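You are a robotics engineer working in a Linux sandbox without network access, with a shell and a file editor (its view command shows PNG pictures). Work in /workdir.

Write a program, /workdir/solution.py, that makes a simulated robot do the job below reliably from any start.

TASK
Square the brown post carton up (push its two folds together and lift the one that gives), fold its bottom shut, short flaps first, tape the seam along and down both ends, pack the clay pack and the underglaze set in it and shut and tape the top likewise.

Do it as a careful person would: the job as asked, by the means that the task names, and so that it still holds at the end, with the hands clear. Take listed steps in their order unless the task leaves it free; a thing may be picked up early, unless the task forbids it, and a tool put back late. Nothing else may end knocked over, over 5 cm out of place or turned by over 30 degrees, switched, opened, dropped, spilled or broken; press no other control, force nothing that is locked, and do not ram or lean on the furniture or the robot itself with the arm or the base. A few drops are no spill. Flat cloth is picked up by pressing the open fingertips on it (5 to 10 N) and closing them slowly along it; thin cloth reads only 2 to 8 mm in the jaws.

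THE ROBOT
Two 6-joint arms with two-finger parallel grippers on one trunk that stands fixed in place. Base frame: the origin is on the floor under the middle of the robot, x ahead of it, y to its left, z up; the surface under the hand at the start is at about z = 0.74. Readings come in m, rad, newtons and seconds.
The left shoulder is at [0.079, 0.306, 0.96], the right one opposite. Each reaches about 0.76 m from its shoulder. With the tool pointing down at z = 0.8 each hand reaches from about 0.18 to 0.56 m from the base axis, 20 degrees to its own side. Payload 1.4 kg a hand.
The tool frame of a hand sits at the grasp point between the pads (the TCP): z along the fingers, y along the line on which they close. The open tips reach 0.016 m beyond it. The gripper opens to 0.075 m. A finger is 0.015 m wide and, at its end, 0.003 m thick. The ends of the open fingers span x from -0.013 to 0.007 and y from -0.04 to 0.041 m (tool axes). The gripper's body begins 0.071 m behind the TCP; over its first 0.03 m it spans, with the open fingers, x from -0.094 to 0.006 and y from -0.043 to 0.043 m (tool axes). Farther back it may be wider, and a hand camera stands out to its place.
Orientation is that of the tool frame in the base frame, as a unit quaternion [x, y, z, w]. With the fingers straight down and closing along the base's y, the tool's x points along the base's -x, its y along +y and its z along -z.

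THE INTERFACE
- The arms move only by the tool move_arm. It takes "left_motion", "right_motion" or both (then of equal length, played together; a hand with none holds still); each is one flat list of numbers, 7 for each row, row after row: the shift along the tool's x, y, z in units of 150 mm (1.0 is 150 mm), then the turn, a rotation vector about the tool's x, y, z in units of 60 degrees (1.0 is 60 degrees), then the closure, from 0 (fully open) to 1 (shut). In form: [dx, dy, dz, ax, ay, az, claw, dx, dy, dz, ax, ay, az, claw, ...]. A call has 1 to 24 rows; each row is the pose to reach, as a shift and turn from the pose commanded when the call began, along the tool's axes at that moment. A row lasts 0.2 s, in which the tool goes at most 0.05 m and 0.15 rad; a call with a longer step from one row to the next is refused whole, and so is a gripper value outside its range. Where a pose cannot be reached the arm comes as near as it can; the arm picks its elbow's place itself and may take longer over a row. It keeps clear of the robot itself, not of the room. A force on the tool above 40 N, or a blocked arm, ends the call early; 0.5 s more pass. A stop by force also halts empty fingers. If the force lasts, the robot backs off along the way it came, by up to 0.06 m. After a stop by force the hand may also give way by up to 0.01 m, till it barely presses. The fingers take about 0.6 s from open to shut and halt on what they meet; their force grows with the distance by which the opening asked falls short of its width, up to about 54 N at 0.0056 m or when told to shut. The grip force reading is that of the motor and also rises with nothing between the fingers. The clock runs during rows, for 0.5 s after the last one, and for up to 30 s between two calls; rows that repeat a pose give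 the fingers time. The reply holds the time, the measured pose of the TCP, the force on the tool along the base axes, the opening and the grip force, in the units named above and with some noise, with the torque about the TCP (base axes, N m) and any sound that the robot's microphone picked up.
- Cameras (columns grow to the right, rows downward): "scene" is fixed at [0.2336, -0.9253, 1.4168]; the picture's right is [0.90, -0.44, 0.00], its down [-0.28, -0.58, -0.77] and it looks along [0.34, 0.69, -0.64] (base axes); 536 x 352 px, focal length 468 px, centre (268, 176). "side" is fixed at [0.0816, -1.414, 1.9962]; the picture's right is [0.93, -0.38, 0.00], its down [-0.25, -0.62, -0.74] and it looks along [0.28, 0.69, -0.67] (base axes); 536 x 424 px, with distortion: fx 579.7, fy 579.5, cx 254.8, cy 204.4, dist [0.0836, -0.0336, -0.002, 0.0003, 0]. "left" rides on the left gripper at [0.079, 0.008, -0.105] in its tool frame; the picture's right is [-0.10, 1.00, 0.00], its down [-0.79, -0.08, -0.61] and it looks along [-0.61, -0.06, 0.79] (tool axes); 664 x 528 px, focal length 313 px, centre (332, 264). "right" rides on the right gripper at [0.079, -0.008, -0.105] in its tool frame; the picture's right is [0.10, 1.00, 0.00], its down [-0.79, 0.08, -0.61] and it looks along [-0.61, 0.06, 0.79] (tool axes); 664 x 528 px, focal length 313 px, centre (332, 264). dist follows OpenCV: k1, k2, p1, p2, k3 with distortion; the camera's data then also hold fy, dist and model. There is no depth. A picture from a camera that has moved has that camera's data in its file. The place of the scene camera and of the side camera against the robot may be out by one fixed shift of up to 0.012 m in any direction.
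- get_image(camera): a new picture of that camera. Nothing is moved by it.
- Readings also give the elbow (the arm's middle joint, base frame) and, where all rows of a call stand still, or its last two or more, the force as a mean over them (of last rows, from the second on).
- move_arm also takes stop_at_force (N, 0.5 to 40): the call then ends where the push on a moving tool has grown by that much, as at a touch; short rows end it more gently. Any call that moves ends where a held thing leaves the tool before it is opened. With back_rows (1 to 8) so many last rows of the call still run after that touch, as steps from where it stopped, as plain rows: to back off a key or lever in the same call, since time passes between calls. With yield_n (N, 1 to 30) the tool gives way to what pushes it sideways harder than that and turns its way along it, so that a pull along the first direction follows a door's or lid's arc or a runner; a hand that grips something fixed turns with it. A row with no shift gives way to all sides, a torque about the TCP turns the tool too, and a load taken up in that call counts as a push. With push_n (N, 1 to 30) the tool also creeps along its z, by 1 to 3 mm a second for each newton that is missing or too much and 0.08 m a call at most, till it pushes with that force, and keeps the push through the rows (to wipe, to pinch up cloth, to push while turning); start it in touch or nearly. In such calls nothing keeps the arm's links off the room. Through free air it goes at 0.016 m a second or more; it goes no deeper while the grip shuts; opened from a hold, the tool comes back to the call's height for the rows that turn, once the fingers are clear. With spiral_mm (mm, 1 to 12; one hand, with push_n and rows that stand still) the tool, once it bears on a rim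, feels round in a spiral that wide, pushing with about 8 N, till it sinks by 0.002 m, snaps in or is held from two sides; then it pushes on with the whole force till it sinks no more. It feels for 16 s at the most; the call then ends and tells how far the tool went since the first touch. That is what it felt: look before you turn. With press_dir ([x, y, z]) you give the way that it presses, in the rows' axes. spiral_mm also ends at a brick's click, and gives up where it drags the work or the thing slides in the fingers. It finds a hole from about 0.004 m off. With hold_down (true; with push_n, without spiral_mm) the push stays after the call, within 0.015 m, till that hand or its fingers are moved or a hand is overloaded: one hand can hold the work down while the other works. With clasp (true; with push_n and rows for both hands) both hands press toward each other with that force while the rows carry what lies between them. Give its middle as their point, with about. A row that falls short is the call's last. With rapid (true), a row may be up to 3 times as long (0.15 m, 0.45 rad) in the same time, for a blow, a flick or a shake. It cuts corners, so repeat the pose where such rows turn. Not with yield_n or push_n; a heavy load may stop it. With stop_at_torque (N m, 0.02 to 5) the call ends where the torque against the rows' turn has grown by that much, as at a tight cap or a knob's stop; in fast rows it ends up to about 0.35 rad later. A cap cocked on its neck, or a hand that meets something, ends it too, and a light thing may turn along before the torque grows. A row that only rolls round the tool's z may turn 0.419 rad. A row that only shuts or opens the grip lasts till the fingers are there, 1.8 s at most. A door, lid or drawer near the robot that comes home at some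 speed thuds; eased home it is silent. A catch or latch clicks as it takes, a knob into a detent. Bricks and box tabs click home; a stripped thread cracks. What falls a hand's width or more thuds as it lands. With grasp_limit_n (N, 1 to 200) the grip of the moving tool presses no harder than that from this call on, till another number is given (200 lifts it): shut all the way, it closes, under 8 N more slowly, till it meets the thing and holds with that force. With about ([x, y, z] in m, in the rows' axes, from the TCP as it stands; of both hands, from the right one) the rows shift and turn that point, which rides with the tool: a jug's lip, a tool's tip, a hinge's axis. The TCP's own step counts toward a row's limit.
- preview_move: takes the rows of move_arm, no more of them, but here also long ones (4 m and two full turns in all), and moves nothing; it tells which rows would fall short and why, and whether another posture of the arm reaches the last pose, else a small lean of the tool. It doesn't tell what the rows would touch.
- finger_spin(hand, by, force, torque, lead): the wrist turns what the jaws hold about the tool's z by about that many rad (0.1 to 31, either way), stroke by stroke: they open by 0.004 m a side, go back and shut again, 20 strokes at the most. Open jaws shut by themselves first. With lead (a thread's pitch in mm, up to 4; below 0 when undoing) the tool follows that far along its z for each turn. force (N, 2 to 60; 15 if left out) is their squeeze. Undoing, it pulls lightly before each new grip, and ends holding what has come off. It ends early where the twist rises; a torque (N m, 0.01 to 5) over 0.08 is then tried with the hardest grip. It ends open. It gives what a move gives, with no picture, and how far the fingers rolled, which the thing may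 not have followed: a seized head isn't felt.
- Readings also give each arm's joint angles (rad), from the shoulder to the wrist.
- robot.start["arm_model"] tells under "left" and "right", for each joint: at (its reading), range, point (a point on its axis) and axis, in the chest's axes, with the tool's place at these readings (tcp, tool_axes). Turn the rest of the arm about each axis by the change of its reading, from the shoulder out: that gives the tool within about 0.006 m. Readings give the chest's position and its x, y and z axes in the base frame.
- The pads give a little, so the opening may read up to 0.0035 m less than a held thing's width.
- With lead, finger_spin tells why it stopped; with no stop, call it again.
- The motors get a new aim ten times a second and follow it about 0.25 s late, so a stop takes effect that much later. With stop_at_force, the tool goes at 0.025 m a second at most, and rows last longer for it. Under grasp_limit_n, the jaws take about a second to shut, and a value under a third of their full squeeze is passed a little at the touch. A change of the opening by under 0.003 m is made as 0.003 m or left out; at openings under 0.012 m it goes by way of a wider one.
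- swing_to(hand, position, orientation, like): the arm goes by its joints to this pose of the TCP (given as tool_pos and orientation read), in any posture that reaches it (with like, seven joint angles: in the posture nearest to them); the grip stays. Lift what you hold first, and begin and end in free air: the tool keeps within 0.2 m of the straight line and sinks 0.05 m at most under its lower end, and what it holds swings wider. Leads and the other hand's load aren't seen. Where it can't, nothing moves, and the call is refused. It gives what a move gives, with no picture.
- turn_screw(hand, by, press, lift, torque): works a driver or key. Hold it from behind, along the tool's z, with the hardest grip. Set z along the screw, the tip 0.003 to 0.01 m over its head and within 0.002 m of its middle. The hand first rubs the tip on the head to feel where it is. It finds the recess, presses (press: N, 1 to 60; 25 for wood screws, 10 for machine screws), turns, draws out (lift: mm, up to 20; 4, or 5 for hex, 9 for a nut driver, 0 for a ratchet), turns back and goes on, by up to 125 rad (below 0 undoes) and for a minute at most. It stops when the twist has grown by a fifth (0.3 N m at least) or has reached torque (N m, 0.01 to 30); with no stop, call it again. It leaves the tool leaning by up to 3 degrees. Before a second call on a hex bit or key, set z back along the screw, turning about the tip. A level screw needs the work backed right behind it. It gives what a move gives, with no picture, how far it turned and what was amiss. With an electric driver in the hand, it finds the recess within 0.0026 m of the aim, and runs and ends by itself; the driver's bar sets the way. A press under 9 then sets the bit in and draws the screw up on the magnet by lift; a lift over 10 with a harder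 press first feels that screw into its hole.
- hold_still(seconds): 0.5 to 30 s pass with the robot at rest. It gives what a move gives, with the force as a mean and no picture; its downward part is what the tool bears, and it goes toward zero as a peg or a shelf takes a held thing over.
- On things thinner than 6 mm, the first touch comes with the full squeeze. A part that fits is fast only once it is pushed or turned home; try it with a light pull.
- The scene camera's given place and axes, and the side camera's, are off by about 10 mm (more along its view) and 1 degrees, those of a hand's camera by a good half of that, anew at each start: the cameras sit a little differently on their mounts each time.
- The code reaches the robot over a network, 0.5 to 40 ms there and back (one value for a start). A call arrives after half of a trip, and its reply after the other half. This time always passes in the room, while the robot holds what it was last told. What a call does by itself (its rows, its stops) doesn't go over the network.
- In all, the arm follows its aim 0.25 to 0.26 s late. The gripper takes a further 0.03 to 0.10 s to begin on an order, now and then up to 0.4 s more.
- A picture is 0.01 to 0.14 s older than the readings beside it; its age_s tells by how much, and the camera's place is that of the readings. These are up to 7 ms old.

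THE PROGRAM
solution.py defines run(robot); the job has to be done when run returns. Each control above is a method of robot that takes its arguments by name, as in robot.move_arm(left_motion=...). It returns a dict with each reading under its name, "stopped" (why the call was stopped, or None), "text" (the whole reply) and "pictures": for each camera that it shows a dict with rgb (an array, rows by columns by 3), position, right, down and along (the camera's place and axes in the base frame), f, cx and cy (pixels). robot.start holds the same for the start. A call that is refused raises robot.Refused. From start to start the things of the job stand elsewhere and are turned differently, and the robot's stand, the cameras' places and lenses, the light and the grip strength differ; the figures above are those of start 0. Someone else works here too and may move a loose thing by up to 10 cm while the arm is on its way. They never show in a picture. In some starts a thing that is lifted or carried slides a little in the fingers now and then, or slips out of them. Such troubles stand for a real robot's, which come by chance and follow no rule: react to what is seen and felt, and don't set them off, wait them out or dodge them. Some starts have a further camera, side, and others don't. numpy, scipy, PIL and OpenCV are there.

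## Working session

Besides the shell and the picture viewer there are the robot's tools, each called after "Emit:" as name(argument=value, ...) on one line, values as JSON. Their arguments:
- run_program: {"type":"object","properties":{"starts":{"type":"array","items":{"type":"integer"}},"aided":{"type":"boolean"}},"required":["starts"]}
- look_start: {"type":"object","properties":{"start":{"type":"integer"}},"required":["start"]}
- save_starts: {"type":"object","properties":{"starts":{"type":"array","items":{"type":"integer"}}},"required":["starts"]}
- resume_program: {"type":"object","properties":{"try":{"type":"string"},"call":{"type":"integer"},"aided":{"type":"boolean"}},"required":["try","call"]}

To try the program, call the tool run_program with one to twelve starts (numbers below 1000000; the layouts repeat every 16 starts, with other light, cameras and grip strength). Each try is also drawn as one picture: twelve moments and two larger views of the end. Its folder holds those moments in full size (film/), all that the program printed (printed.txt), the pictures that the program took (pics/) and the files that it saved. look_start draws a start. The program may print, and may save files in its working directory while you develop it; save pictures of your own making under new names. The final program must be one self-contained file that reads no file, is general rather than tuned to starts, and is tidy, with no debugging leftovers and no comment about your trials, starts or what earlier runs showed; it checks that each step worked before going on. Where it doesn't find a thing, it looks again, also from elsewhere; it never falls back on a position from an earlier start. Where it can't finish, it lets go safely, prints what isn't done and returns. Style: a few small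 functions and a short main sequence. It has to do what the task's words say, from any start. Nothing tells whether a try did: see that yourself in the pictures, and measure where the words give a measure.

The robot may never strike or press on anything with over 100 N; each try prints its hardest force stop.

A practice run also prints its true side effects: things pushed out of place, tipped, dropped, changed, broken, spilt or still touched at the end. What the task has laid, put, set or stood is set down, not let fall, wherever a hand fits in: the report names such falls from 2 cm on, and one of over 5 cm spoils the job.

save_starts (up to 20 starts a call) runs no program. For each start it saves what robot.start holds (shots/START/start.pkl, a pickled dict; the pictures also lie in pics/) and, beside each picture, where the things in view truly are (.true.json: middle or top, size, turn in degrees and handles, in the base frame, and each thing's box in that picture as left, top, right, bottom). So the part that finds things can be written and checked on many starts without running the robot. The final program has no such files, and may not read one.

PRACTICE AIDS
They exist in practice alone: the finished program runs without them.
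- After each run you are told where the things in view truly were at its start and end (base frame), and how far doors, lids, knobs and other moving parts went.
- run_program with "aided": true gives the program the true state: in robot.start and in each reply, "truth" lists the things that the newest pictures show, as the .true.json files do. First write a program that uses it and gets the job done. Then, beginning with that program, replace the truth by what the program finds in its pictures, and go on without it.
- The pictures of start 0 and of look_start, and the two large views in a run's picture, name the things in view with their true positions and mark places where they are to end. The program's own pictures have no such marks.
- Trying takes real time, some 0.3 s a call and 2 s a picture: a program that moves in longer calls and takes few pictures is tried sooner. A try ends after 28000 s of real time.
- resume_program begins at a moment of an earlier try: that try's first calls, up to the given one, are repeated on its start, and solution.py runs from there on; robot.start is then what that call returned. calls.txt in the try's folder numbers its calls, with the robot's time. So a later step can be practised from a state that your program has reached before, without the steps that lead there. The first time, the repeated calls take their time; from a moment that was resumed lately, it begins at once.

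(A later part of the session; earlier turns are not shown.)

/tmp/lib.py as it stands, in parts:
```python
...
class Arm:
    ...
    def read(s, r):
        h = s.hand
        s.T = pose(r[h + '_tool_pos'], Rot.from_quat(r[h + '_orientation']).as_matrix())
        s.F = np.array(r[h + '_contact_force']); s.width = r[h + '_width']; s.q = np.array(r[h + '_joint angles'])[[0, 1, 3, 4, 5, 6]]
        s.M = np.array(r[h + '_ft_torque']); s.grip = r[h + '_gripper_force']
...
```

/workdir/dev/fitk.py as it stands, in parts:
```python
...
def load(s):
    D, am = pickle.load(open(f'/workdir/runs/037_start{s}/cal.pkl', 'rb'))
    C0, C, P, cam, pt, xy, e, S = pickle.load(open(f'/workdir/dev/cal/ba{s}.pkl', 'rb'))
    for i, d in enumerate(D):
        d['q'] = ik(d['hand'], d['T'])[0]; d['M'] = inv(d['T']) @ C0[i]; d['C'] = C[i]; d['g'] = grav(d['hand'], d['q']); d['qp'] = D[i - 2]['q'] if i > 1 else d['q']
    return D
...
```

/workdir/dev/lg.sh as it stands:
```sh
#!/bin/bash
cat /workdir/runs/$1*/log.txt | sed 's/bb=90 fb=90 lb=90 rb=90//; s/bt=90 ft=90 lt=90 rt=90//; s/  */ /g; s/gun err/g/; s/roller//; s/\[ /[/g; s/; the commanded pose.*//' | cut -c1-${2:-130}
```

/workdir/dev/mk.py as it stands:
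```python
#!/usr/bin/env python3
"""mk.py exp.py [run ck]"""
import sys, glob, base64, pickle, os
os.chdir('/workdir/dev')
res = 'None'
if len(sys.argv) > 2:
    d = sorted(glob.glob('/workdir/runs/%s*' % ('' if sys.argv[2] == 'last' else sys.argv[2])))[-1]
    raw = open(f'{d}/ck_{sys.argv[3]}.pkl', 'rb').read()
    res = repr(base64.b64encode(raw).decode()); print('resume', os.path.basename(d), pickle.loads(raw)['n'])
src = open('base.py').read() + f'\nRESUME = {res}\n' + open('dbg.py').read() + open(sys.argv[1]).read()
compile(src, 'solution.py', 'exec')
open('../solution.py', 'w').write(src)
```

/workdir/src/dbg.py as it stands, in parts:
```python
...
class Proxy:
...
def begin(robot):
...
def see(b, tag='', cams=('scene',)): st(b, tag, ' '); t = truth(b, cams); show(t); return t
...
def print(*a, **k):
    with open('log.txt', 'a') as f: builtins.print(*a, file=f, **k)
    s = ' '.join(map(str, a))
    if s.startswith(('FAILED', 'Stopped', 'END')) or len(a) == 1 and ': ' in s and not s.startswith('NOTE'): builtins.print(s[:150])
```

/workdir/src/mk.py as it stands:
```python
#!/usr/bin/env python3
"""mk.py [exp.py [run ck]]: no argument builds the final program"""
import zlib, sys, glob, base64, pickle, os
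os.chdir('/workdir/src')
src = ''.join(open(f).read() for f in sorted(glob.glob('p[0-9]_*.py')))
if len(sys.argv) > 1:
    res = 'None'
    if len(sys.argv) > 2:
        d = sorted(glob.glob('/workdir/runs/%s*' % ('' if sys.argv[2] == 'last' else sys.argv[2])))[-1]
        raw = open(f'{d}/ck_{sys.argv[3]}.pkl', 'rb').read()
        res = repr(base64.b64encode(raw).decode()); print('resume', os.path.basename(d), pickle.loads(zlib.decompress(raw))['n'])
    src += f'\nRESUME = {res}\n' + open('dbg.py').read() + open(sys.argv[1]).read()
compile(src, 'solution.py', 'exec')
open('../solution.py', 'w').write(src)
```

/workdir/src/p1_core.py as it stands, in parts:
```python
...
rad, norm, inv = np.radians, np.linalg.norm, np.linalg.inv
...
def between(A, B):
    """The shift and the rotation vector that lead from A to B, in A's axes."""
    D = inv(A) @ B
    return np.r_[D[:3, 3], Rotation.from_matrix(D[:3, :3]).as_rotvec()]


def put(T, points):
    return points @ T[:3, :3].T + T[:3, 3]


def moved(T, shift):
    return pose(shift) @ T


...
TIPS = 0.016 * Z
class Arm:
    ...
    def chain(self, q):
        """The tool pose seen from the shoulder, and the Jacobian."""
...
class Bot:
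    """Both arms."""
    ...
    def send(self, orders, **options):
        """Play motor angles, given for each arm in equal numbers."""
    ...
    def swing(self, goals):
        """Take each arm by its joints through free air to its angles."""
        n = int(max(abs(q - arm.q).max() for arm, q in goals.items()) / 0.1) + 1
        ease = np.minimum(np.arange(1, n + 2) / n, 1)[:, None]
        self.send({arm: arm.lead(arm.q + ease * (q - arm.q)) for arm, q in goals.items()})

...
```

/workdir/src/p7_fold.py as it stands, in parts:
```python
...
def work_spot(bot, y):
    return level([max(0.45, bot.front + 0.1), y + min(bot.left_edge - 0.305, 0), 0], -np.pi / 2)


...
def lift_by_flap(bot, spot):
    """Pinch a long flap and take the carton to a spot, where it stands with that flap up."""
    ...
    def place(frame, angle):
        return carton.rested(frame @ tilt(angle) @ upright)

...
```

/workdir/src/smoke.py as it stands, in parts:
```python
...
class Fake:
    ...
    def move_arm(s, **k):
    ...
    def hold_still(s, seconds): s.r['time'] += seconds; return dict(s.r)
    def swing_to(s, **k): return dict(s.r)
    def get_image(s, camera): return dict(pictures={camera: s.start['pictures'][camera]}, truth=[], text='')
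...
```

View /workdir/runs/076_start3/film.png

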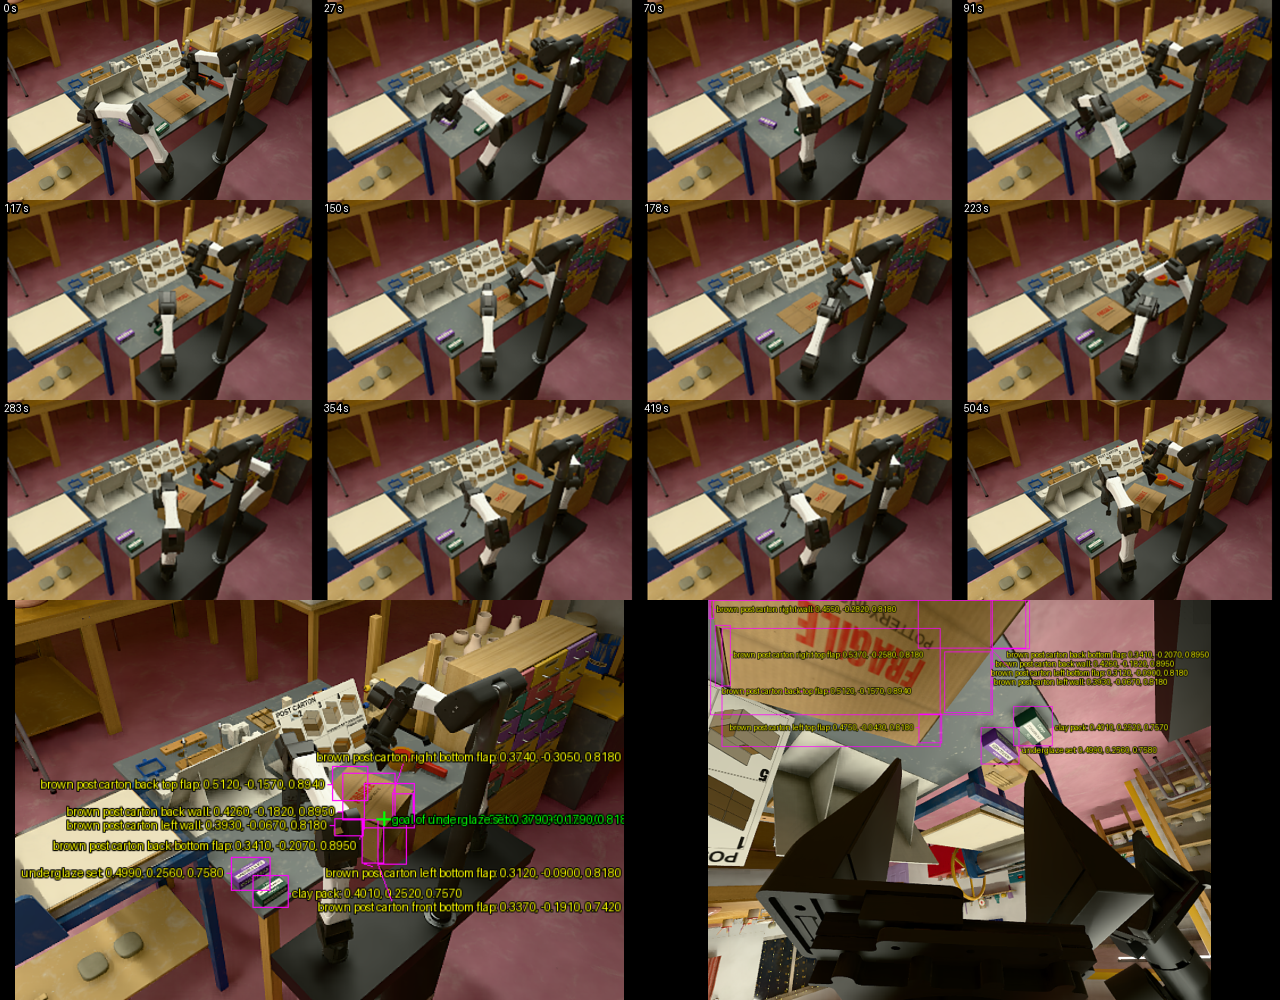

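```bash
cd /workdir/src; sed -n '1,16p;/^def solve/,$p' p2_cal.py; cat o_t.py
```

```text
# ---------------------------------------------------------------- cameras

HOME = rad([20, -1, 82, 78, 69, -20])
SURVEY = rad([[36, -26, 102, 70, 86, -41], [42, -26, 138, 29, 100, -39], [12, 22, 80, 72, 60, -89],
              [7, 32, 66, 70, 49, -2], [-4, 28, 97, 48, 34, 82], [-43, 5, 137, 50, 29, 43],
              [-41, 13, 73, 78, 72, -8], [-9, -17, 92, 80, 108, -77], [30, -7, 139, 41, 148, -97],
              [28, 36, 74, 76, 122, -70], [26, 5, 80, 76, 105, 0], [20, -1, 82, 78, 69, -20]])
FINGERS = np.array([(220, 212), (264, 212), (264, 420), (305, 420), (305, 368), (395, 362), (388, 195), (432, 195),
                    (478, 262), (570, 322), (622, 400), (550, 490), (550, 528), (130, 528), (130, 478), (55, 400),
                    (82, 348), (188, 262)])

GREY, WHITE = (0, 360, 0, 0.17, 0.55), (0, 360, 0, 0.2, 1.18)
CARD, RED = (18, 28, 0.32, 1, 0.08), (0, 14, 0.35, 1, 0.15)
GREEN, PURPLE = (118, 60, 0.14, 1, 0.08), (255, 48, 0.18, 1, 0.1)
def solve(misses, x, weights, widths, tight=np.ones_like):
    """Least squares that keeps x small and heeds a miss the less the farther it lies beyond each step's width."""
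    y = misses(x)
    J = np.array([(misses(x + 1e-4 * e) - y) / 1e-4 for e in np.eye(len(x))]).T
    for width in widths:
        r, k = misses(x), tight(x)
        w = weights / (1 + (r / width)**2)
        x = x - np.linalg.solve(J.T @ (w[:, None] * J) + np.diag(k), J.T @ (w * r) + k * x)
    return x


class Calibration:
    """The arms' errors, fitted so that rays to the same point meet and that things lie flat on the table."""
    SPREAD = np.repeat([0.012, 0.05, 0.05, 0.05, 0.05, 0.05, 0.02, 0.008, 0.005, 0.01], [1] * 6 + [3] * 4)
    PLAY, SLIDE = np.repeat([0.0005, 0.0018], 3), np.array([0.02, 0.02, 0, 0, 0, 0.1])

    def __init__(self, bot, views):
        self.bot, self.views, self.pairs, self.x = bot, views, matches(views), np.zeros(36 + 6 * len(views))
        for width, self.loose in (20, 5), (6, 5), (2, 5), (1, 3), (0.5, 1.5), (0.5, 0.7):
            self.x = solve(self.gaps, self.x, 0.5 / width**2, [width] * 5, self.tight)
        if (abs(self.gaps(self.x)) < 1).sum() < max(300, 0.6 * len(self.pairs)):
            raise Trouble("the pictures do not agree with the arms' readings")

    def tight(self, x):
        """How firmly each part of x is held to zero. A view that strays far from the readings is let go."""
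        k, plays = np.ones_like(x), slice(36, len(self.x))
        k[plays] = np.repeat(1 / (self.loose**2 + 0.7 * (x[plays].reshape(-1, 6)**2).mean(1)), 6)
        return k

    def gaps(self, x):
        """Place arms and cameras by x; give by how many pixels the rays miss each other."""
        for arm, errors in zip(self.bot.arms, x[:36].reshape(2, 18)):
            arm.set_errors(errors * self.SPREAD)
        for view, play in zip(self.views, x[36:].reshape(-1, 6)):
            view.C = view.arm.camera(view.read) @ screw(play * self.PLAY)
        A, B = np.array([view.C for view in self.views])[self.pairs[:, :2].T.astype(int)]
        p, q = (A[:, :3, :3] @ self.pairs[:, 2:5, None])[..., 0], (B[:, :3, :3] @ self.pairs[:, 5:, None])[..., 0]
        m, n = np.cross((A - B)[:, :3, 3], p), np.cross((A - B)[:, :3, 3], q)
        return (m * q).sum(1) / np.sqrt((m * m + n * n).sum(1)) * self.views[0].f

    def refine(self, things, marks, widths):
        """Take in the marks of things, and slide the things over the table to match."""
        def poses(x):
            return {thing: thing.changed(np.r_[slide * self.SLIDE, 0 * thing.joints])[0]
                    for thing, slide in zip(things, x[len(self.x):].reshape(-1, 6))}

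        def misses(x):
            gaps, T = self.gaps(x[:len(self.x)]), poses(x)
            return np.concatenate([gaps, *(mark.misses(T[mark.thing], mark.thing.joints) for mark in marks)])

        weights = np.concatenate([np.full(len(self.pairs), 2.0), *(0.1 * mark.weights for mark in marks)])
        widths = [np.where(np.arange(len(weights)) < len(self.pairs), 0.5, width) for width in widths]
        x = solve(misses, np.r_[self.x, np.zeros(6 * len(things))], weights, widths, self.tight)
        misses(x)
        for thing, T in poses(x).items():
            thing.T = T
        self.x = x[:len(self.x)]


def survey(bot):
    """Look at the table from many postures."""
    views = []
    for q in SURVEY:
        bot.swing({arm: q for arm in bot.arms})
        views += [View(arm) for arm in bot.arms]
    return views
from off import *
import off
for r in sys.argv[1:]:
    b,V=loadsurvey(r); off.survey=lambda b:V; t=time.time()
    ft=off.find_table
    def f(b,V): ft(b,V); print('  table',round(b.front,3),round(b.left_edge,3),GRID[b.table][:,1].min().round(3)+.05,end='')
    off.find_table=f
    try: get_bearings(b); print('\n',r,round(time.time()-t),*[f'{(x.T[:2,3]*1000).round()} {np.degrees(heading(x.T)):.0f}' for x in b.things])
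    except Trouble as e: print(r,e)
    off.find_table=ft
```

```bash
cd /workdir/src; cat > x7.py <<'E'
_call = Bot.call
def call(s, tool, **a):
    r = _call(s, tool, **a); arm = s.right
    print(s.robot.n, tool, len(a.get('right_motion', [])) // 7, 'read', np.degrees(r['right_joint angles']).round(), 'sent', np.degrees(arm.sent).round(), (put(arm.T, TIPS) * 1000).round(), np.round(r['right_contact_force']), r['stopped'])
    return r
Bot.call = call
def run(robot):
    b = begin(robot)
    try: lift_by_flap(b, work_spot(b, -0.03))
    except Trouble as e: print('FAILED', e)
    see(b, 'end')
E
python3 mk.py x7.py 076_start3 square_up
```

```text
resume 076_start3 144
```

Emit:
resume_program(try="076_start3", call=144, aided=true)

```text
start 3: the program ran to its end; ended at 260 s after 19 calls; force stops 0; side effects: none; picture: runs/077_start3/film.png
truly, at the start (base frame, m): brown post carton middle [0.525, -0.16, 0.742], turned -90.0 degrees; clay pack middle [0.399, 0.032, 0.757], turned 96.0 degrees; brown post carton inside top [0.48, -0.16, 0.818], turned -90.0 degrees; underglaze set middle [0.585, 0.172, 0.758], turned 21.0 degrees; brown post carton back bottom flap middle [0.436, -0.31, 0.751], turned to 0.0 degrees (shut 90.0, open 0.0); brown post carton front bottom flap middle [0.436, -0.16, 0.742], turned to 0.0 degrees (shut 90.0, open 0.0); brown post carton left bottom flap middle [0.44, -0.125, 0.748], turned to 0.0 degrees (shut 90.0, open 0.0); brown post carton back wall middle [0.525, -0.31, 0.751], turned to 178.0 degrees (shut 90.0, open 0.0); brown post carton left wall middle [0.525, -0.125, 0.748], turned to 2.0 degrees (shut 90.0, open 0.0); brown post carton back top flap middle [0.614, -0.31, 0.751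], turned to 0.0 degrees (shut 90.0, open 0.0); brown post carton front top flap middle [0.614, -0.16, 0.742], turned to 0.0 degrees (shut 90.0, open 0.0); brown post carton left top flap middle [0.61, -0.125, 0.748], turned to 0.0 degrees (shut 90.0, open 0.0); red tape gun middle [0.554, -0.581, 0.769], turned 10.0 degrees
truly, at the end (base frame, m): brown post carton middle [0.399, -0.03, 0.866], turned -92.0 degrees; clay pack middle [0.401, 0.252, 0.757], turned 90.0 degrees; brown post carton inside top [0.476, -0.032, 0.911], turned -92.0 degrees; underglaze set middle [0.499, 0.256, 0.758], turned -90.0 degrees; brown post carton back bottom flap middle [0.551, -0.045, 0.955], turned to 1.3 degrees (shut 90.0, open 0.0); brown post carton right bottom flap middle [0.472, -0.149, 0.951], turned to -0.0 degrees (shut 90.0, open 0.0); brown post carton front bottom flap middle [0.399, -0.03, 0.955], turned to 0.1 degrees (shut 90.0, open 0.0); brown post carton back wall middle [0.552, -0.045, 0.866], turned to 94.1 degrees (shut 90.0, open 0.0); brown post carton right wall middle [0.473, -0.149, 0.866], turned to 85.9 degrees (shut 90.0, open 0.0); brown post carton left bottom flap middle [0.479, 0.075, 0.951], turned to -0.2 degrees (shut 90.0, open 0.0); brown post carton left wall middle [0.479, 0.074, 0.866], turned to 85.9 degrees (shut 90.0, open 0.0); brown post carton back top flap middle [0.552, -0.045, 0.778], turned to -0.0 degrees (shut 90.0, open 0.0); brown post carton front top flap middle [0.4, -0.03, 0.778], turned to 1.6 degrees (shut 90.0, open 0.0); brown post carton left top flap middle [0.479, 0.074, 0.782], turned to 0.0 degrees (shut 90.0, open 0.0); mould leaflet middle [0.861, 0.085, 0.873], turned 90.0 degrees
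truly, parts that move: brown post carton back bottom flap turns from 90 (shut) to 0 (open) degrees: 0 at the start, -10.3 to 11 on the way, 1.3 at the end; brown post carton front bottom flap turns from 90 (shut) to 0 (open) degrees: 0 at the start, -0.1 to 0.2 on the way, 0.1 at the end; brown post carton left bottom flap turns from 90 (shut) to 0 (open) degrees: 0 at the start, -0.2 to 0 on the way, -0.2 at the end; brown post carton back wall turns from 90 (shut) to 0 (open) degrees: 178 at the start, 46.4 to 178 on the way, 94.1 at the end; brown post carton left wall turns from 90 (shut) to 0 (open) degrees: 2 at the start, 2 to 133.6 on the way, 85.9 at the end; brown post carton back top flap turns from 90 (shut) to 0 (open) degrees: 0 at the start, 0 to 0 on the way, -0 at the end; brown post carton front top flap turns from 90 (shut) to 0 (open) degrees: 0 at the start, 0 to 5.5 on the way, 1.6 at the end; brown post carton left top flap turns from 90 (shut) to 0 (open) degrees: 0 at the start, 0 to 0 on the way, 0 at the end
```

```bash
cd /workdir; dev/lg.sh 077 190
```

```text
145 move_arm 1 read [-23. -26. 0. 107. 75. 51. -67.] sent [-24. -26. 107. 75. 51. -68.] [276. -292. 310.] [-0. 0. 0.] None
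146 move_arm 18 read [56. -35. 0. 152. -22. 110. -75.] sent [-23. -26. 107. 75. 51. -68.] [341. -79. 300.] [2. 0. 0.] None
147 move_arm 4 read [57. -1. 0. 170. -73. 110. -74.] sent [57. -35. 152. -22. 110. -75.] [341. -77. 170.] [0. 0. -1.] None
148 move_arm 5 read [51. 18. 0. 159. -83. 104. -76.] sent [57. 0. 170. -74. 110. -73.] [387. -39. 153.] [-1. -1. 2.] None
149 move_arm 1 read [52. 18. 0. 159. -82. 105. -76.] sent [51. 18. 159. -82. 104. -76.] [388. -39. 154.] [-0. -1. -1.] None
150 move_arm 1 read [52. 18. 0. 159. -82. 105. -75.] sent [52. 17. 158. -81. 105. -75.] [386. -41. 152.] [1. 0. -2.] None
151 move_arm 1 read [51. 17. 0. 159. -81. 104. -76.] sent [52. 16. 159. -81. 104. -75.] [387. -41. 157.] [0. 0. -4.] None
152 move_arm 6 read [52. 16. 0. 158. -84. 105. -78.] sent [51. 16. 159. -81. 104. -76.] [392. -34. 177.] [0. 0. 0.] None
pinch 0.0027 L [279 207 310] F[0 0 1] R [392 -34 177] F[0 0 0] bb=-10 ft=3 lw=90 | [0.507, -0.026, 0.745] y-88 t3 
154 move_arm 21 read [27. 30. 0. 60. 51. 67. -59.] sent [51. 16. 159. -81. 104. -76.] [501. -39. 262.] [-4. -3. -3.] None
hung L [279 207 310] F[1 -1 0] R [501 -39 262] F[-4 -3 -3] lw=87 | [0.398, -0.029, 0.867] y-90 t75 
156 move_arm 8 read [25. 35. 0. 60. 46. 66. -60.] sent [27. 31. 59. 52. 67. -59.] [531. -36. 235.] [-5. -2. -0.] None
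157 move_arm 1 read [26. 35. 0. 61. 45. 66. -60.] sent [26. 35. 61. 46. 67. -61.] [532. -34. 230.] [0. -0. 2.] None
158 move_arm 1 read [25. 34. 0. 61. 46. 66. -61.] sent [26. 36. 62. 47. 68. -61.] [528. -40. 235.] [4. 2. 3.] None
159 move_arm 1 read [26. 34. 0. 60. 47. 67. -61.] sent [26. 34. 62. 49. 68. -62.] [526. -40. 238.] [1. 0. 2.] None
down L [278 207 310] F[0 0 0] R [526 -40 238] F[1 0 2] bb=8 ft=4 lw=88 | [0.413, -0.031, 0.867] y-91 t84 
161 move_arm 6 read [26. 35. 0. 60. 50. 69. -62.] sent [26. 35. 60. 50. 69. -62.] [521. -49. 226.] [-0. -0. -0.] None
162 move_arm 4 read [23. 31. 0. 54. 61. 67. -65.] sent [26. 35. 60. 50. 69. -62.] [509. -80. 277.] [-2. -1. -2.] None
end L [278 207 309] F[1 0 2] R [509 -80 277] F[-2 -1 -2] lw=86 | [0.399, -0.03, 0.866] y-92 t90 
```

```bash
cd /workdir; python3 - <<'E'
import pickle,numpy as np
s=pickle.load(open('shots/4/start.pkl','rb'))
m=s['arm_model']['right']
for j in (m['joints'] if isinstance(m,dict) and 'joints' in m else m): print(j if not isinstance(j,dict) else (j['range'], np.degrees(j['range']).round(1)))
E
grep -h "NOTE.*blocked\|NOTE.*reach" runs/0[5-7]*/log.txt | cut -c1-170 | sort | uniq -c | sort -rn | head -20; grep -l "blocked" runs/0[4-7]*/log.txt; sed -n '693,700p' runs/076_start7/calls.txt
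```

```text
at
range
point
axis
slides
tcp
tool_axes
      1 NOTE 696 stopped in row 2 (right hand): the arm was blocked; the commanded pose is now the measured one
      1 NOTE 652 right hand out of reach, approached as far as the arm can: row 15 (row 15: the arm would meet the other arm; short by 0.007 m and 0.017 rad)
      1 NOTE 47 right hand out of reach, approached as far as the arm can: row 2 (row 2: joint 4 at its end (1 is at the shoulder); short by 0.018 m and 0.105 rad)
      1 NOTE 463 stopped in row 7 (left hand): the arm was blocked; the commanded pose is now the measured one
      1 NOTE 462 stopped in row 3 (right hand): the arm was blocked; the commanded pose is now the measured one
      1 NOTE 45 stopped in row 4 (left hand): the arm was blocked (arm near the other arm); the commanded pose is now the measured one
      1 NOTE 45 right hand out of reach, approached as far as the arm can: row 3 (row 3: the arm would meet the other arm; short by 0.006 m and 0.035 rad)
      1 NOTE 38 left hand out of reach, approached as far as the arm can: row 11 (row 11: the arm would meet the other arm; short by 0.033 m and 0.052 rad)
      1 NOTE 300 right hand out of reach, approached as far as the arm can: row 11 (row 11: the arm would meet the other arm; short by 0.01 m and 0.017 rad)
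      1 NOTE 267 stopped in row 24 (right hand): the arm was blocked; the commanded pose is now the measured one
      1 NOTE 254 stopped in row 13 (right hand): the arm was blocked; the commanded pose is now the measured one
      1 NOTE 254 right hand out of reach, approached as far as the arm can: row 12 (row 12: the arm would meet the robot's body; short by 0.009 m and 0.14 rad)
      1 NOTE 249 stopped in row 5 (right hand): the arm was blocked; the commanded pose is now the measured one
      1 NOTE 246 right hand out of reach, approached as far as the arm can: row 4 (row 4: the arm would meet the robot's body; short by 0.014 m and 0.105 rad)
      1 NOTE 229 stopped in row 3 (right hand): the arm was blocked; the commanded pose is now the measured one
      1 NOTE 215 right hand out of reach, approached as far as the arm can: row 14 (row 14: the arm would meet the robot's body; short by 0.01 m and 0.157 rad)
      1 NOTE 208 stopped in row 14 (right hand): the arm was blocked; the commanded pose is now the measured one
      1 NOTE 197 stopped in row 6 (right hand): the arm was blocked; the commanded pose is now the measured one
      1 NOTE 193 stopped in row 1 (right hand): the arm was blocked; the commanded pose is now the measured one
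      1 NOTE 179 right hand out of reach, approached as far as the arm can: row 11 (row 11: the arm would meet the robot's body; short by 0.01 m and 0.14 rad)
runs/059_start0/log.txt
runs/068_start5/log.txt
runs/070_start5/log.txt
runs/071_start14/log.txt
runs/076_start3/log.txt
runs/076_start7/log.txt
693 1080.1 s move_arm
694 1081.4 s move_arm
695 1082.6 s move_arm
696 1084.0 s move_arm
697 1084.8 s swing_to
698 1085.5 s swing_to
699 1087.2 s move_arm
700 1089.0 s move_arm
```

```bash
cd /workdir/src; cat > x8.py <<'E'
def run(robot):
    b = begin(robot); arm = b.right
    q0 = rad([52, -5, 159, -70, 105, -76])
    b.swing({arm: rad([56, -35, 152, -22, 110, -75])})
    def show_(tag, r): print(tag, 'read', np.degrees(r['right_joint angles']).round(1), 'sent', np.degrees(arm.sent).round(1), r['stopped'])
    try:
        b.send({arm: [q0]}); show_('q0', b.robot.last)
        for j, vals in ((3, (-84, -85, -86, -87, -88, -90, -93)), (2, (170, 172, 173, 174, 175, 177, 180)), (5, (-113, -115, -116, -117, -118, -120, -123))):
            for v in vals:
                q = q0.copy(); q[j] = rad(v)
                steps = [between(arm.place(arm.sent), arm.place(p)) / np.repeat([0.15, rad(60)], 3) for p in np.linspace(q0, q, 9)[1:]]
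                r = robot.preview_move(right_motion=np.c_[steps, np.zeros(8)].ravel().tolist())
                print(j, v, r['text'][:260].replace('\n', ' '))
    except Trouble as e: print('FAILED', e)
E
python3 mk.py x8.py 076_start3 square_up
```

```text
resume 076_start3 144
```

Emit:
resume_program(try="076_start3", call=144, aided=true)

```text
start 3: the program ran to its end; ended at 242 s after 23 calls; force stops 0; side effects: none; picture: runs/078_start3/film.png
truly, at the start (base frame, m): brown post carton middle [0.525, -0.16, 0.742], turned -90.0 degrees; clay pack middle [0.399, 0.032, 0.757], turned 96.0 degrees; brown post carton inside top [0.48, -0.16, 0.818], turned -90.0 degrees; underglaze set middle [0.585, 0.172, 0.758], turned 21.0 degrees; brown post carton back bottom flap middle [0.436, -0.31, 0.751], turned to 0.0 degrees (shut 90.0, open 0.0); brown post carton front bottom flap middle [0.436, -0.16, 0.742], turned to 0.0 degrees (shut 90.0, open 0.0); brown post carton left bottom flap middle [0.44, -0.125, 0.748], turned to 0.0 degrees (shut 90.0, open 0.0); brown post carton back wall middle [0.525, -0.31, 0.751], turned to 178.0 degrees (shut 90.0, open 0.0); brown post carton left wall middle [0.525, -0.125, 0.748], turned to 2.0 degrees (shut 90.0, open 0.0); brown post carton back top flap middle [0.614, -0.31, 0.751], turned to 0.0 degrees (shut 90.0, open 0.0); brown post carton front top flap middle [0.614, -0.16, 0.742], turned to 0.0 degrees (shut 90.0, open 0.0); brown post carton left top flap middle [0.61, -0.125, 0.748], turned to 0.0 degrees (shut 90.0, open 0.0); red tape gun middle [0.554, -0.581, 0.769], turned 10.0 degrees
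truly, at the end (base frame, m): brown post carton middle [0.511, -0.03, 0.742], turned -87.0 degrees; clay pack middle [0.401, 0.252, 0.757], turned 90.0 degrees; underglaze set middle [0.499, 0.256, 0.758], turned -90.0 degrees; brown post carton back bottom flap middle [0.423, -0.034, 0.896], turned to 0.0 degrees (shut 90.0, open 0.0); brown post carton back wall middle [0.511, -0.029, 0.895], turned to 89.9 degrees (shut 90.0, open 0.0); brown post carton right bottom flap middle [0.432, -0.145, 0.819], turned to -0.0 degrees (shut 90.0, open 0.0); brown post carton left bottom flap middle [0.421, 0.078, 0.819], turned to -0.2 degrees (shut 90.0, open 0.0); brown post carton back top flap middle [0.6, -0.025, 0.895], turned to 0.0 degrees (shut 90.0, open 0.0); brown post carton right wall middle [0.517, -0.141, 0.819], turned to 90.1 degrees (shut 90.0, open 0.0); brown post carton left wall middle [0.506, 0.082, 0.819], turned to 90.1 degrees (shut 90.0, open 0.0); brown post carton front bottom flap middle [0.422, -0.034, 0.742], turned to -0.1 degrees (shut 90.0, open 0.0); brown post carton left top flap middle [0.59, 0.087, 0.819], turned to 0.0 degrees (shut 90.0, open 0.0); brown post carton front top flap middle [0.6, -0.025, 0.742], turned to 0.0 degrees (shut 90.0, open 0.0)
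truly, parts that move: brown post carton back bottom flap turns from 90 (shut) to 0 (open) degrees: 0 at the start, 0 to 0 on the way, 0 at the end; brown post carton front bottom flap turns from 90 (shut) to 0 (open) degrees: 0 at the start, -0.1 to 0 on the way, -0.1 at the end; brown post carton left bottom flap turns from 90 (shut) to 0 (open) degrees: 0 at the start, -0.2 to 0 on the way, -0.2 at the end; brown post carton back wall turns from 90 (shut) to 0 (open) degrees: 178 at the start, 89.9 to 178 on the way, 89.9 at the end; brown post carton left wall turns from 90 (shut) to 0 (open) degrees: 2 at the start, 2 to 90.1 on the way, 90.1 at the end; brown post carton back top flap turns from 90 (shut) to 0 (open) degrees: 0 at the start, 0 to 0 on the way, 0 at the end; brown post carton front top flap turns from 90 (shut) to 0 (open) degrees: 0 at the start, 0 to 0 on the way, 0 at the end; brown post carton left top flap turns from 90 (shut) to 0 (open) degrees: 0 at the start, 0 to 0 on the way, 0 at the end
```

```bash
cd /workdir; dev/lg.sh 078 250
```

```text
q0 read [51.8 -4.9 0. 158.8 -70.5 104.9 -75.7] sent [52. -5. 159. -70. 105. -76.] None
3 -84 every row is in reach
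3 -85 every row is in reach
3 -86 every row is in reach
3 -87 every row is in reach
3 -88 every row is in reach
3 -90 every row is in reach
3 -93 right hand would fall short: row 7, 8 (row 7: joint 4 at its end (1 is at the shoulder); short by 0.004 m and 0.035 rad; no clear posture reaches the last pose from here; it does with the tool turned by [0.035, 0.14, -0.209] rad about the base 
2 170 every row is in reach
2 172 every row is in reach
2 173 every row is in reach
2 174 every row is in reach
2 175 every row is in reach
2 177 right hand would fall short: row 8 (row 8: joint 3 at its end (1 is at the shoulder); short by 0.01 m and 0.017 rad; no clear posture reaches the last pose from here; it does with the tool turned by [-0.07, 0.0, -0.244] rad about the base axes)
2 180 right hand would fall short: row 7, 8 (row 7: joint 3 at its end (1 is at the shoulder); short by 0.016 m and 0.035 rad; no clear posture reaches the last pose from here; it does with the tool turned by [-0.087, 0.0, -0.244] rad about the base 
5 -113 every row is in reach
5 -115 every row is in reach
5 -116 every row is in reach
5 -117 every row is in reach
5 -118 every row is in reach
5 -120 every row is in reach
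5 -123 right hand would fall short: row 8 (row 8: joint 6 at its end (1 is at the shoulder); short by 0.003 m and 0.087 rad; no clear posture reaches the last pose from here; it does with the tool turned by [-0.122, 0.192, -0.14] rad about the base a
```

```bash
cd /workdir; cat > solution.py <<'E'
import numpy as np
def run(robot):
    s = robot.start
    print({k: (np.round(v, 3).tolist() if k.startswith('right') else v) for k, v in s.items() if k.startswith(('right', 'stopped', 'time'))})
    print(np.degrees(s['right_joint angles']).round(1))
    robot.get_image(camera='scene'); robot.get_image(camera='right')
    r = robot.hold_still(seconds=1.0); print(np.degrees(r['right_joint angles']).round(1), r['right_tool_pos'], r['right_contact_force'])
    r = robot.move_arm(right_motion=[0.0] * 21); print(np.degrees(r['right_joint angles']).round(1), r['right_tool_pos'], r['right_contact_force'], r['stopped'])
E
```

```text
(no output)
```

Emit:
resume_program(try="076_start3", call=149)

```text
start 3: the program ran to its end; ended at 249 s after 4 calls; force stops 0; side effects: none; picture: runs/079_start3/film.png
truly, at the start (base frame, m): brown post carton middle [0.525, -0.16, 0.742], turned -90.0 degrees; clay pack middle [0.399, 0.032, 0.757], turned 96.0 degrees; brown post carton inside top [0.48, -0.16, 0.818], turned -90.0 degrees; underglaze set middle [0.585, 0.172, 0.758], turned 21.0 degrees; brown post carton back bottom flap middle [0.436, -0.31, 0.751], turned to 0.0 degrees (shut 90.0, open 0.0); brown post carton front bottom flap middle [0.436, -0.16, 0.742], turned to 0.0 degrees (shut 90.0, open 0.0); brown post carton left bottom flap middle [0.44, -0.125, 0.748], turned to 0.0 degrees (shut 90.0, open 0.0); brown post carton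 back wall middle [0.525, -0.31, 0.751], turned to 178.0 degrees (shut 90.0, open 0.0); brown post carton left wall middle [0.525, -0.125, 0.748], turned to 2.0 degrees (shut 90.0, open 0.0); brown post carton back top flap middle [0.614, -0.31, 0.751], turned to 0.0 degrees (shut 90.0, open 0.0); brown post carton front top flap middle [0.614, -0.16, 0.742], turned to 0.0 degrees (shut 90.0, open 0.0); brown post carton left top flap middle [0.61, -0.125, 0.748], turned to 0.0 degrees (shut 90.0, open 0.0); red tape gun middle [0.554, -0.581, 0.769], turned 10.0 degrees
truly, at the end (base frame, m): brown post carton middle [0.511, -0.03, 0.742], turned -87.0 degrees; clay pack middle [0.401, 0.252, 0.757], turned 90.0 degrees; brown post carton inside top [0.467, -0.032, 0.819], turned -87.0 degrees; underglaze set middle [0.499, 0.256, 0.758], turned -90.0 degrees; brown post carton back bottom flap middle [0.423, -0.034, 0.896], turned to 0.0 degrees (shut 90.0, open 0.0); brown post carton back wall middle [0.511, -0.029, 0.895], turned to 89.9 degrees (shut 90.0, open 0.0); brown post carton right bottom flap middle [0.432, -0.145, 0.819], turned to -0.0 degrees (shut 90.0, open 0.0); brown post carton left bottom flap middle [0.421, 0.078, 0.819], turned to -0.2 degrees (shut 90.0, open 0.0); brown post carton front bottom flap middle [0.422, -0.034, 0.742], turned to -0.1 degrees (shut 90.0, open 0.0); brown post carton right wall middle [0.517, -0.141, 0.819], turned to 90.1 degrees (shut 90.0, open 0.0); brown post carton left wall middle [0.506, 0.082, 0.819], turned to 90.1 degrees (shut 90.0, open 0.0); brown post carton back top flap middle [0.6, -0.025, 0.895], turned to 0.0 degrees (shut 90.0, open 0.0); brown post carton left top flap middle [0.59,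 0.087, 0.819], turned to 0.0 degrees (shut 90.0, open 0.0); brown post carton front top flap middle [0.6, -0.025, 0.742], turned to 0.0 degrees (shut 90.0, open 0.0)
truly, parts that move: brown post carton back bottom flap turns from 90 (shut) to 0 (open) degrees: 0 at the start, 0 to 0 on the way, 0 at the end; brown post carton front bottom flap turns from 90 (shut) to 0 (open) degrees: 0 at the start, -0.1 to 0 on the way, -0.1 at the end; brown post carton left bottom flap turns from 90 (shut) to 0 (open) degrees: 0 at the start, -0.2 to 0 on the way, -0.2 at the end; brown post carton back wall turns from 90 (shut) to 0 (open) degrees: 178 at the start, 89.9 to 178 on the way, 89.9 at the end; brown post carton left wall turns from 90 (shut) to 0 (open) degrees: 2 at the start, 2 to 90.1 on the way, 90.1 at the end; brown post carton back top flap turns from 90 (shut) to 0 (open) degrees: 0 at the start, 0 to 0 on the way, 0 at the end; brown post carton front top flap turns from 90 (shut) to 0 (open) degrees: 0 at the start, 0 to 0 on the way, 0 at the end; brown post carton left top flap turns from 90 (shut) to 0 (open) degrees: 0 at the start, 0 to 0 on the way, 0 at the end
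{'stopped': 'stopped in row 1 (right hand): the arm was blocked; the commanded pose is now the measured one', 'time': 245.2, 'right_tool_pos': [0.371, -0.04, 0.94], 'right_orientation': [-0.616, 0.402, -0.228, 0.638], 'right_contact_force': [0.4, 0.3, -0.4], 'right_ft_torque': [0.03, -0.01, 0.0], 'right_width': 0.075, 'right_gripper_force': 0.1, 'right_joint angles': [0.904, 0.314, 0.0, 2.775, -1.435, 1.824, -1.316], 'right_elbow': [0.123, -0.22, 1.211], "right joints allow a turn about the tool's z of": [2.967, -0.349], 'stopped in row 1 (right hand)': 'the arm was blocked; the commanded pose is now the measured one'}
[ 51.8  18.    0.  159.  -82.2 104.5 -75.4]
[ 51.8  18.    0.  159.  -82.2 104.5 -75.4] [0.3707, -0.0395, 0.94] [-0.3, -0.3, -0.4]
[ 51.8  18.    0.  159.  -82.2 104.5 -75.4] [0.3705, -0.0393, 0.9399] [-0.1, -0.8, -0.2] stopped in row 3 (right hand): the arm was blocked; the commanded pose is now the measured one
```

```bash
cd /workdir/src; cat > x8.py <<'E'
def run(robot):
    b = Bot(Proxy(robot, 0)); arm = b.right
    q0 = arm.read.copy()
    def goto(q):
        T = moved(arm.chain(q)[0], [0.06, -0.3, 0.96])
        return robot.swing_to(hand='right', position=T[:3, 3].tolist(), orientation=Rotation.from_matrix(T[:3, :3]).as_quat().tolist(), like=np.insert(q, 2, 0).tolist())
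    print(robot.preview_move(right_motion=[0.0] * 7)['text'][:300])
    r = robot.move_arm(right_motion=[0.0] * 7); print(r['text'].replace('\n', ' | ')[:900])
    for d in ([0,0,0,0,0,0],[0,0,0,1,0,0],[0,0,0,3,0,0],[0,0,0,0,0,0],[0,0,0,-2,0,0],[0,0,0,0,0,-4],[0,0,0,0,0,4],[0,0,0,0,3,0],[0,0,0,0,-3,0],[0,-3,0,0,0,0],[0,0,-3,0,0,0],[3,0,0,0,0,0],[0,0,0,0,0,0]):
        try:
            goto(q0 + rad(d)); r = robot.move_arm(right_motion=[0.0] * 21)
            print(d, np.degrees(r['right_joint angles']).round(1), r["right joints allow a turn about the tool's z of"], str(r['stopped'])[:60])
        except robot.Refused as e: print(d, 'refused', e)
E
python3 mk.py x8.py
```

```text
(no output)
```

Emit:
resume_program(try="076_start3", call=149)

```text
start 3: the program crashed; ended at 245 s after 0 calls; force stops 0; side effects: none; picture: runs/080_start3/film.png
truly, at the start (base frame, m): brown post carton middle [0.525, -0.16, 0.742], turned -90.0 degrees; clay pack middle [0.399, 0.032, 0.757], turned 96.0 degrees; brown post carton inside top [0.48, -0.16, 0.818], turned -90.0 degrees; underglaze set middle [0.585, 0.172, 0.758], turned 21.0 degrees; brown post carton back bottom flap middle [0.436, -0.31, 0.751], turned to 0.0 degrees (shut 90.0, open 0.0); brown post carton front bottom flap middle [0.436, -0.16, 0.742], turned to 0.0 degrees (shut 90.0, open 0.0); brown post carton left bottom flap middle [0.44, -0.125, 0.748], turned to 0.0 degrees (shut 90.0, open 0.0); brown post carton back wall middle [0.525, -0.31, 0.751], turned to 178.0 degrees (shut 90.0, open 0.0); brown post carton left wall middle [0.525, -0.125, 0.748], turned to 2.0 degrees (shut 90.0, open 0.0); brown post carton back top flap middle [0.614, -0.31, 0.751],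 turned to 0.0 degrees (shut 90.0, open 0.0); brown post carton front top flap middle [0.614, -0.16, 0.742], turned to 0.0 degrees (shut 90.0, open 0.0); brown post carton left top flap middle [0.61, -0.125, 0.748], turned to 0.0 degrees (shut 90.0, open 0.0); red tape gun middle [0.554, -0.581, 0.769], turned 10.0 degrees
truly, at the end (base frame, m): brown post carton middle [0.511, -0.03, 0.742], turned -87.0 degrees; clay pack middle [0.401, 0.252, 0.757], turned 90.0 degrees; brown post carton inside top [0.467, -0.032, 0.819], turned -87.0 degrees; underglaze set middle [0.499, 0.256, 0.758], turned -90.0 degrees; brown post carton back bottom flap middle [0.423, -0.034, 0.896], turned to 0.0 degrees (shut 90.0, open 0.0); brown post carton back wall middle [0.511, -0.029, 0.895], turned to 89.9 degrees (shut 90.0, open 0.0); brown post carton right bottom flap middle [0.432, -0.145, 0.819], turned to -0.0 degrees (shut 90.0, open 0.0); brown post carton left bottom flap middle [0.421, 0.078, 0.819], turned to -0.2 degrees (shut 90.0, open 0.0); brown post carton front bottom flap middle [0.422, -0.034, 0.742], turned to -0.1 degrees (shut 90.0, open 0.0); brown post carton right wall middle [0.517, -0.141, 0.819], turned to 90.1 degrees (shut 90.0, open 0.0); brown post carton left wall middle [0.506, 0.082, 0.819], turned to 90.1 degrees (shut 90.0, open 0.0); brown post carton back top flap middle [0.6, -0.025, 0.895], turned to 0.0 degrees (shut 90.0, open 0.0); brown post carton left top flap middle [0.59, 0.087, 0.819], turned to 0.0 degrees (shut 90.0, open 0.0); brown post carton front top flap middle [0.6, -0.025, 0.742], turned to 0.0 degrees (shut 90.0, open 0.0)
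truly, parts that move: brown post carton back bottom flap turns from 90 (shut) to 0 (open) degrees: 0 at the start, 0 to 0 on the way, 0 at the end; brown post carton front bottom flap turns from 90 (shut) to 0 (open) degrees: 0 at the start, -0.1 to 0 on the way, -0.1 at the end; brown post carton left bottom flap turns from 90 (shut) to 0 (open) degrees: 0 at the start, -0.2 to 0 on the way, -0.2 at the end; brown post carton back wall turns from 90 (shut) to 0 (open) degrees: 178 at the start, 89.9 to 178 on the way, 89.9 at the end; brown post carton left wall turns from 90 (shut) to 0 (open) degrees: 2 at the start, 2 to 90.1 on the way, 90.1 at the end; brown post carton back top flap turns from 90 (shut) to 0 (open) degrees: 0 at the start, 0 to 0 on the way, 0 at the end; brown post carton front top flap turns from 90 (shut) to 0 (open) degrees: 0 at the start, 0 to 0 on the way, 0 at the end; brown post carton left top flap turns from 90 (shut) to 0 (open) degrees: 0 at the start, 0 to 0 on the way, 0 at the end
Traceback (most recent call last):
  File "solution.py", line 1579, in run
    b = Bot(Proxy(robot, 0)); arm = b.right
  File "solution.py", line 233, in __init__
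    self.arms = self.left, self.right = Arm(self, "left", -1), Arm(self, "right", 1)
                                        ~~~^^^^^^^^^^^^^^^^^^
  File "solution.py", line 107, in __init__
    picture = bot.robot.start["pictures"][name]
              ~~~~~~~~~~~~~~~~~~~~~~~~~~~^^^^^^
KeyError: 'left'
```

```bash
cd /workdir; cut -c1-900 runs/080*/log.txt
```

```text
cut: 'runs/080*/log.txt': No such file or directory
```

```bash
cd /workdir/src; sed -i 's/b = Bot(Proxy(robot, 0)); arm = b.right/b = begin(robot); arm = b.right; arm.update(robot.start)/' x8.py; python3 mk.py x8.py 076_start3 square_up
```

```text
resume 076_start3 144
```

Emit:
resume_program(try="076_start3", call=149)

```text
start 3: the program ran to its end; ended at 274 s after 28 calls; force stops 0; side effects: none; picture: runs/081_start3/film.png
truly, at the start (base frame, m): brown post carton middle [0.525, -0.16, 0.742], turned -90.0 degrees; clay pack middle [0.399, 0.032, 0.757], turned 96.0 degrees; brown post carton inside top [0.48, -0.16, 0.818], turned -90.0 degrees; underglaze set middle [0.585, 0.172, 0.758], turned 21.0 degrees; brown post carton back bottom flap middle [0.436, -0.31, 0.751], turned to 0.0 degrees (shut 90.0, open 0.0); brown post carton front bottom flap middle [0.436, -0.16, 0.742], turned to 0.0 degrees (shut 90.0, open 0.0); brown post carton left bottom flap middle [0.44, -0.125, 0.748], turned to 0.0 degrees (shut 90.0, open 0.0); brown post carton back wall middle [0.525, -0.31, 0.751], turned to 178.0 degrees (shut 90.0, open 0.0); brown post carton left wall middle [0.525, -0.125, 0.748], turned to 2.0 degrees (shut 90.0, open 0.0); brown post carton back top flap middle [0.614, -0.31, 0.751], turned to 0.0 degrees (shut 90.0, open 0.0);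 brown post carton front top flap middle [0.614, -0.16, 0.742], turned to 0.0 degrees (shut 90.0, open 0.0); brown post carton left top flap middle [0.61, -0.125, 0.748], turned to 0.0 degrees (shut 90.0, open 0.0); red tape gun middle [0.554, -0.581, 0.769], turned 10.0 degrees
truly, at the end (base frame, m): brown post carton middle [0.511, -0.03, 0.742], turned -87.0 degrees; clay pack middle [0.401, 0.252, 0.757], turned 90.0 degrees; brown post carton inside top [0.467, -0.032, 0.819], turned -87.0 degrees; underglaze set middle [0.499, 0.256, 0.758], turned -90.0 degrees; brown post carton back bottom flap middle [0.423, -0.034, 0.896], turned to 0.0 degrees (shut 90.0, open 0.0); brown post carton back wall middle [0.511, -0.029, 0.895], turned to 89.9 degrees (shut 90.0, open 0.0); brown post carton right bottom flap middle [0.432, -0.145, 0.819], turned to -0.0 degrees (shut 90.0, open 0.0); brown post carton left bottom flap middle [0.421, 0.078, 0.819], turned to -0.2 degrees (shut 90.0, open 0.0); brown post carton front bottom flap middle [0.422, -0.034, 0.742], turned to -0.1 degrees (shut 90.0, open 0.0); brown post carton right wall middle [0.517, -0.141, 0.819], turned to 90.1 degrees (shut 90.0, open 0.0); brown post carton left wall middle [0.506, 0.082, 0.819], turned to 90.1 degrees (shut 90.0, open 0.0); brown post carton back top flap middle [0.6, -0.025, 0.895], turned to 0.0 degrees (shut 90.0, open 0.0); brown post carton left top flap middle [0.59, 0.087, 0.819], turned to 0.0 degrees (shut 90.0, open 0.0); brown post carton front top flap middle [0.6, -0.025, 0.742], turned to 0.0 degrees (shut 90.0, open 0.0)
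truly, parts that move: brown post carton back bottom flap turns from 90 (shut) to 0 (open) degrees: 0 at the start, 0 to 0 on the way, 0 at the end; brown post carton front bottom flap turns from 90 (shut) to 0 (open) degrees: 0 at the start, -0.1 to 0 on the way, -0.1 at the end; brown post carton left bottom flap turns from 90 (shut) to 0 (open) degrees: 0 at the start, -0.2 to 0 on the way, -0.2 at the end; brown post carton back wall turns from 90 (shut) to 0 (open) degrees: 178 at the start, 89.9 to 178 on the way, 89.9 at the end; brown post carton left wall turns from 90 (shut) to 0 (open) degrees: 2 at the start, 2 to 90.1 on the way, 90.1 at the end; brown post carton back top flap turns from 90 (shut) to 0 (open) degrees: 0 at the start, 0 to 0 on the way, 0 at the end; brown post carton front top flap turns from 90 (shut) to 0 (open) degrees: 0 at the start, 0 to 0 on the way, 0 at the end; brown post carton left top flap turns from 90 (shut) to 0 (open) degrees: 0 at the start, 0 to 0 on the way, 0 at the end
time: 246.5 | left_tool_pos: [0.295, 0.2082, 1.0619] | left_orientation: [0.383, 0.844, -0.165, 0.339] | left_contact_force: [-0.2, -0.1, -0.6] | left
```

```bash
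cd /workdir; cut -c1-1100 runs/081*/log.txt
```

```text
every row is in reach
time: 246.5 | left_tool_pos: [0.295, 0.2082, 1.0619] | left_orientation: [0.383, 0.844, -0.165, 0.339] | left_contact_force: [-0.2, -0.1, -0.6] | left_mean force: [0.24, -0.12, -0.04] | left_ft_torque: [-0.02, -0.02, -0.05] | left_width: 0.0747 | left_gripper_force: 0.0 | left_joint angles: [0.143, -0.469, 0.0, 1.974, 1.014, 1.086, -0.548] | left_elbow: [-0.039, 0.314, 1.1949] | right_tool_pos: [0.3705, -0.0393, 0.9399] | right_orientation: [-0.616, 0.401, -0.228, 0.638] | right_contact_force: [-0.2, 0.9, 0.6] | right_mean force: [-0.16, 0.45, -0.08] | right_ft_torque: [-0.02, -0.01, -0.01] | right_width: 0.0747 | right_gripper_force: 0.0 | right_joint angles: [0.904, 0.314, 0.0, 2.775, -1.435, 1.824, -1.316] | right_elbow: [0.123, -0.2199, 1.2107] | right joints allow a turn about the tool's z of: [2.967, -0.349] | chest position: [0.0002, 0.0, 0.96] | chest axes: [[1.0, 0.0, 0.0], [0.0
[0, 0, 0, 0, 0, 0] [ 51.8  18.    0.  159.  -82.2 104.5 -75.4] [2.967, -0.349] stopped in row 3 (right hand): the arm was blocked; the comm
[0, 0, 0, 1, 0, 0] [ 51.9  18.    0.  159.  -81.5 104.5 -75.2] [2.967, -0.349] None
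[0, 0, 0, 3, 0, 0] [ 51.9  18.2   0.  159.  -80.5 104.5 -75.2] [3.142, -0.524] None
[0, 0, 0, 0, 0, 0] [ 51.8  18.    0.  159.  -81.5 104.5 -75.4] [2.967, -0.349] stopped in row 3 (right hand): the arm was blocked; the comm
[0, 0, 0, -2, 0, 0] [ 51.8  18.    0.  159.  -83.5 104.5 -75.5] [2.793, -0.175] stopped in row 3 (right hand): the arm was blocked; the comm
[0, 0, 0, 0, 0, -4] [ 51.9  18.1   0.  159.  -82.4 104.5 -78.9] [2.967, -0.349] stopped in row 3 (right hand): the arm was blocked; the comm
[0, 0, 0, 0, 0, 4] [ 51.9  18.1   0.  159.  -82.4 104.4 -71.7] [2.793, -0.349] stopped in row 3 (right hand): the arm was blocked; the comm
[0, 0, 0, 0, 3, 0] [ 51.9  18.    0.  159.  -81.9 107.2 -74.8] [2.967, -0.349] None
[0, 0, 0, 0, -3, 0] [ 51.8  18.1   0.  159.  -82.2 101.7 -75.3] [2.967, -0.349] None
[0, -3, 0, 0, 0, 0] [ 51.7  15.3   0.  158.9 -81.7 103.9 -75.7] [2.967, -0.349] None
[0, 0, -3, 0, 0, 0] [ 51.5  17.1   0.  156.4 -82.2 103.6 -75.7] [2.967, -0.349] None
[3, 0, 0, 0, 0, 0] [ 54.7  18.    0.  158.7 -82.2 104.7 -75.2] [2.967, -0.349] None
[0, 0, 0, 0, 0, 0] [ 51.9  17.9   0.  159.2 -82.3 104.3 -75.2] [2.967, -0.349] None
```

```bash
cd /workdir; cat > solution.py <<'E'
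import numpy as np
def run(robot):
    s = robot.start
    print({k: v for k, v in s.items() if k.startswith(('right', 'left_tool', 'left_con'))})
    print(np.degrees(s['right_joint angles']).round(1))
    robot.get_image(camera='scene'); robot.get_image(camera='right')
    for _ in range(2):
        r = robot.move_arm(right_motion=[0.0, 0, 0, 0, 0, 0, 1] * 3); print(np.degrees(r['right_joint angles']).round(1), r['right_tool_pos'], r['right_contact_force'], r['left_tool_pos'], r['left_contact_force'], r['stopped'])
E
```

```text
(no output)
```

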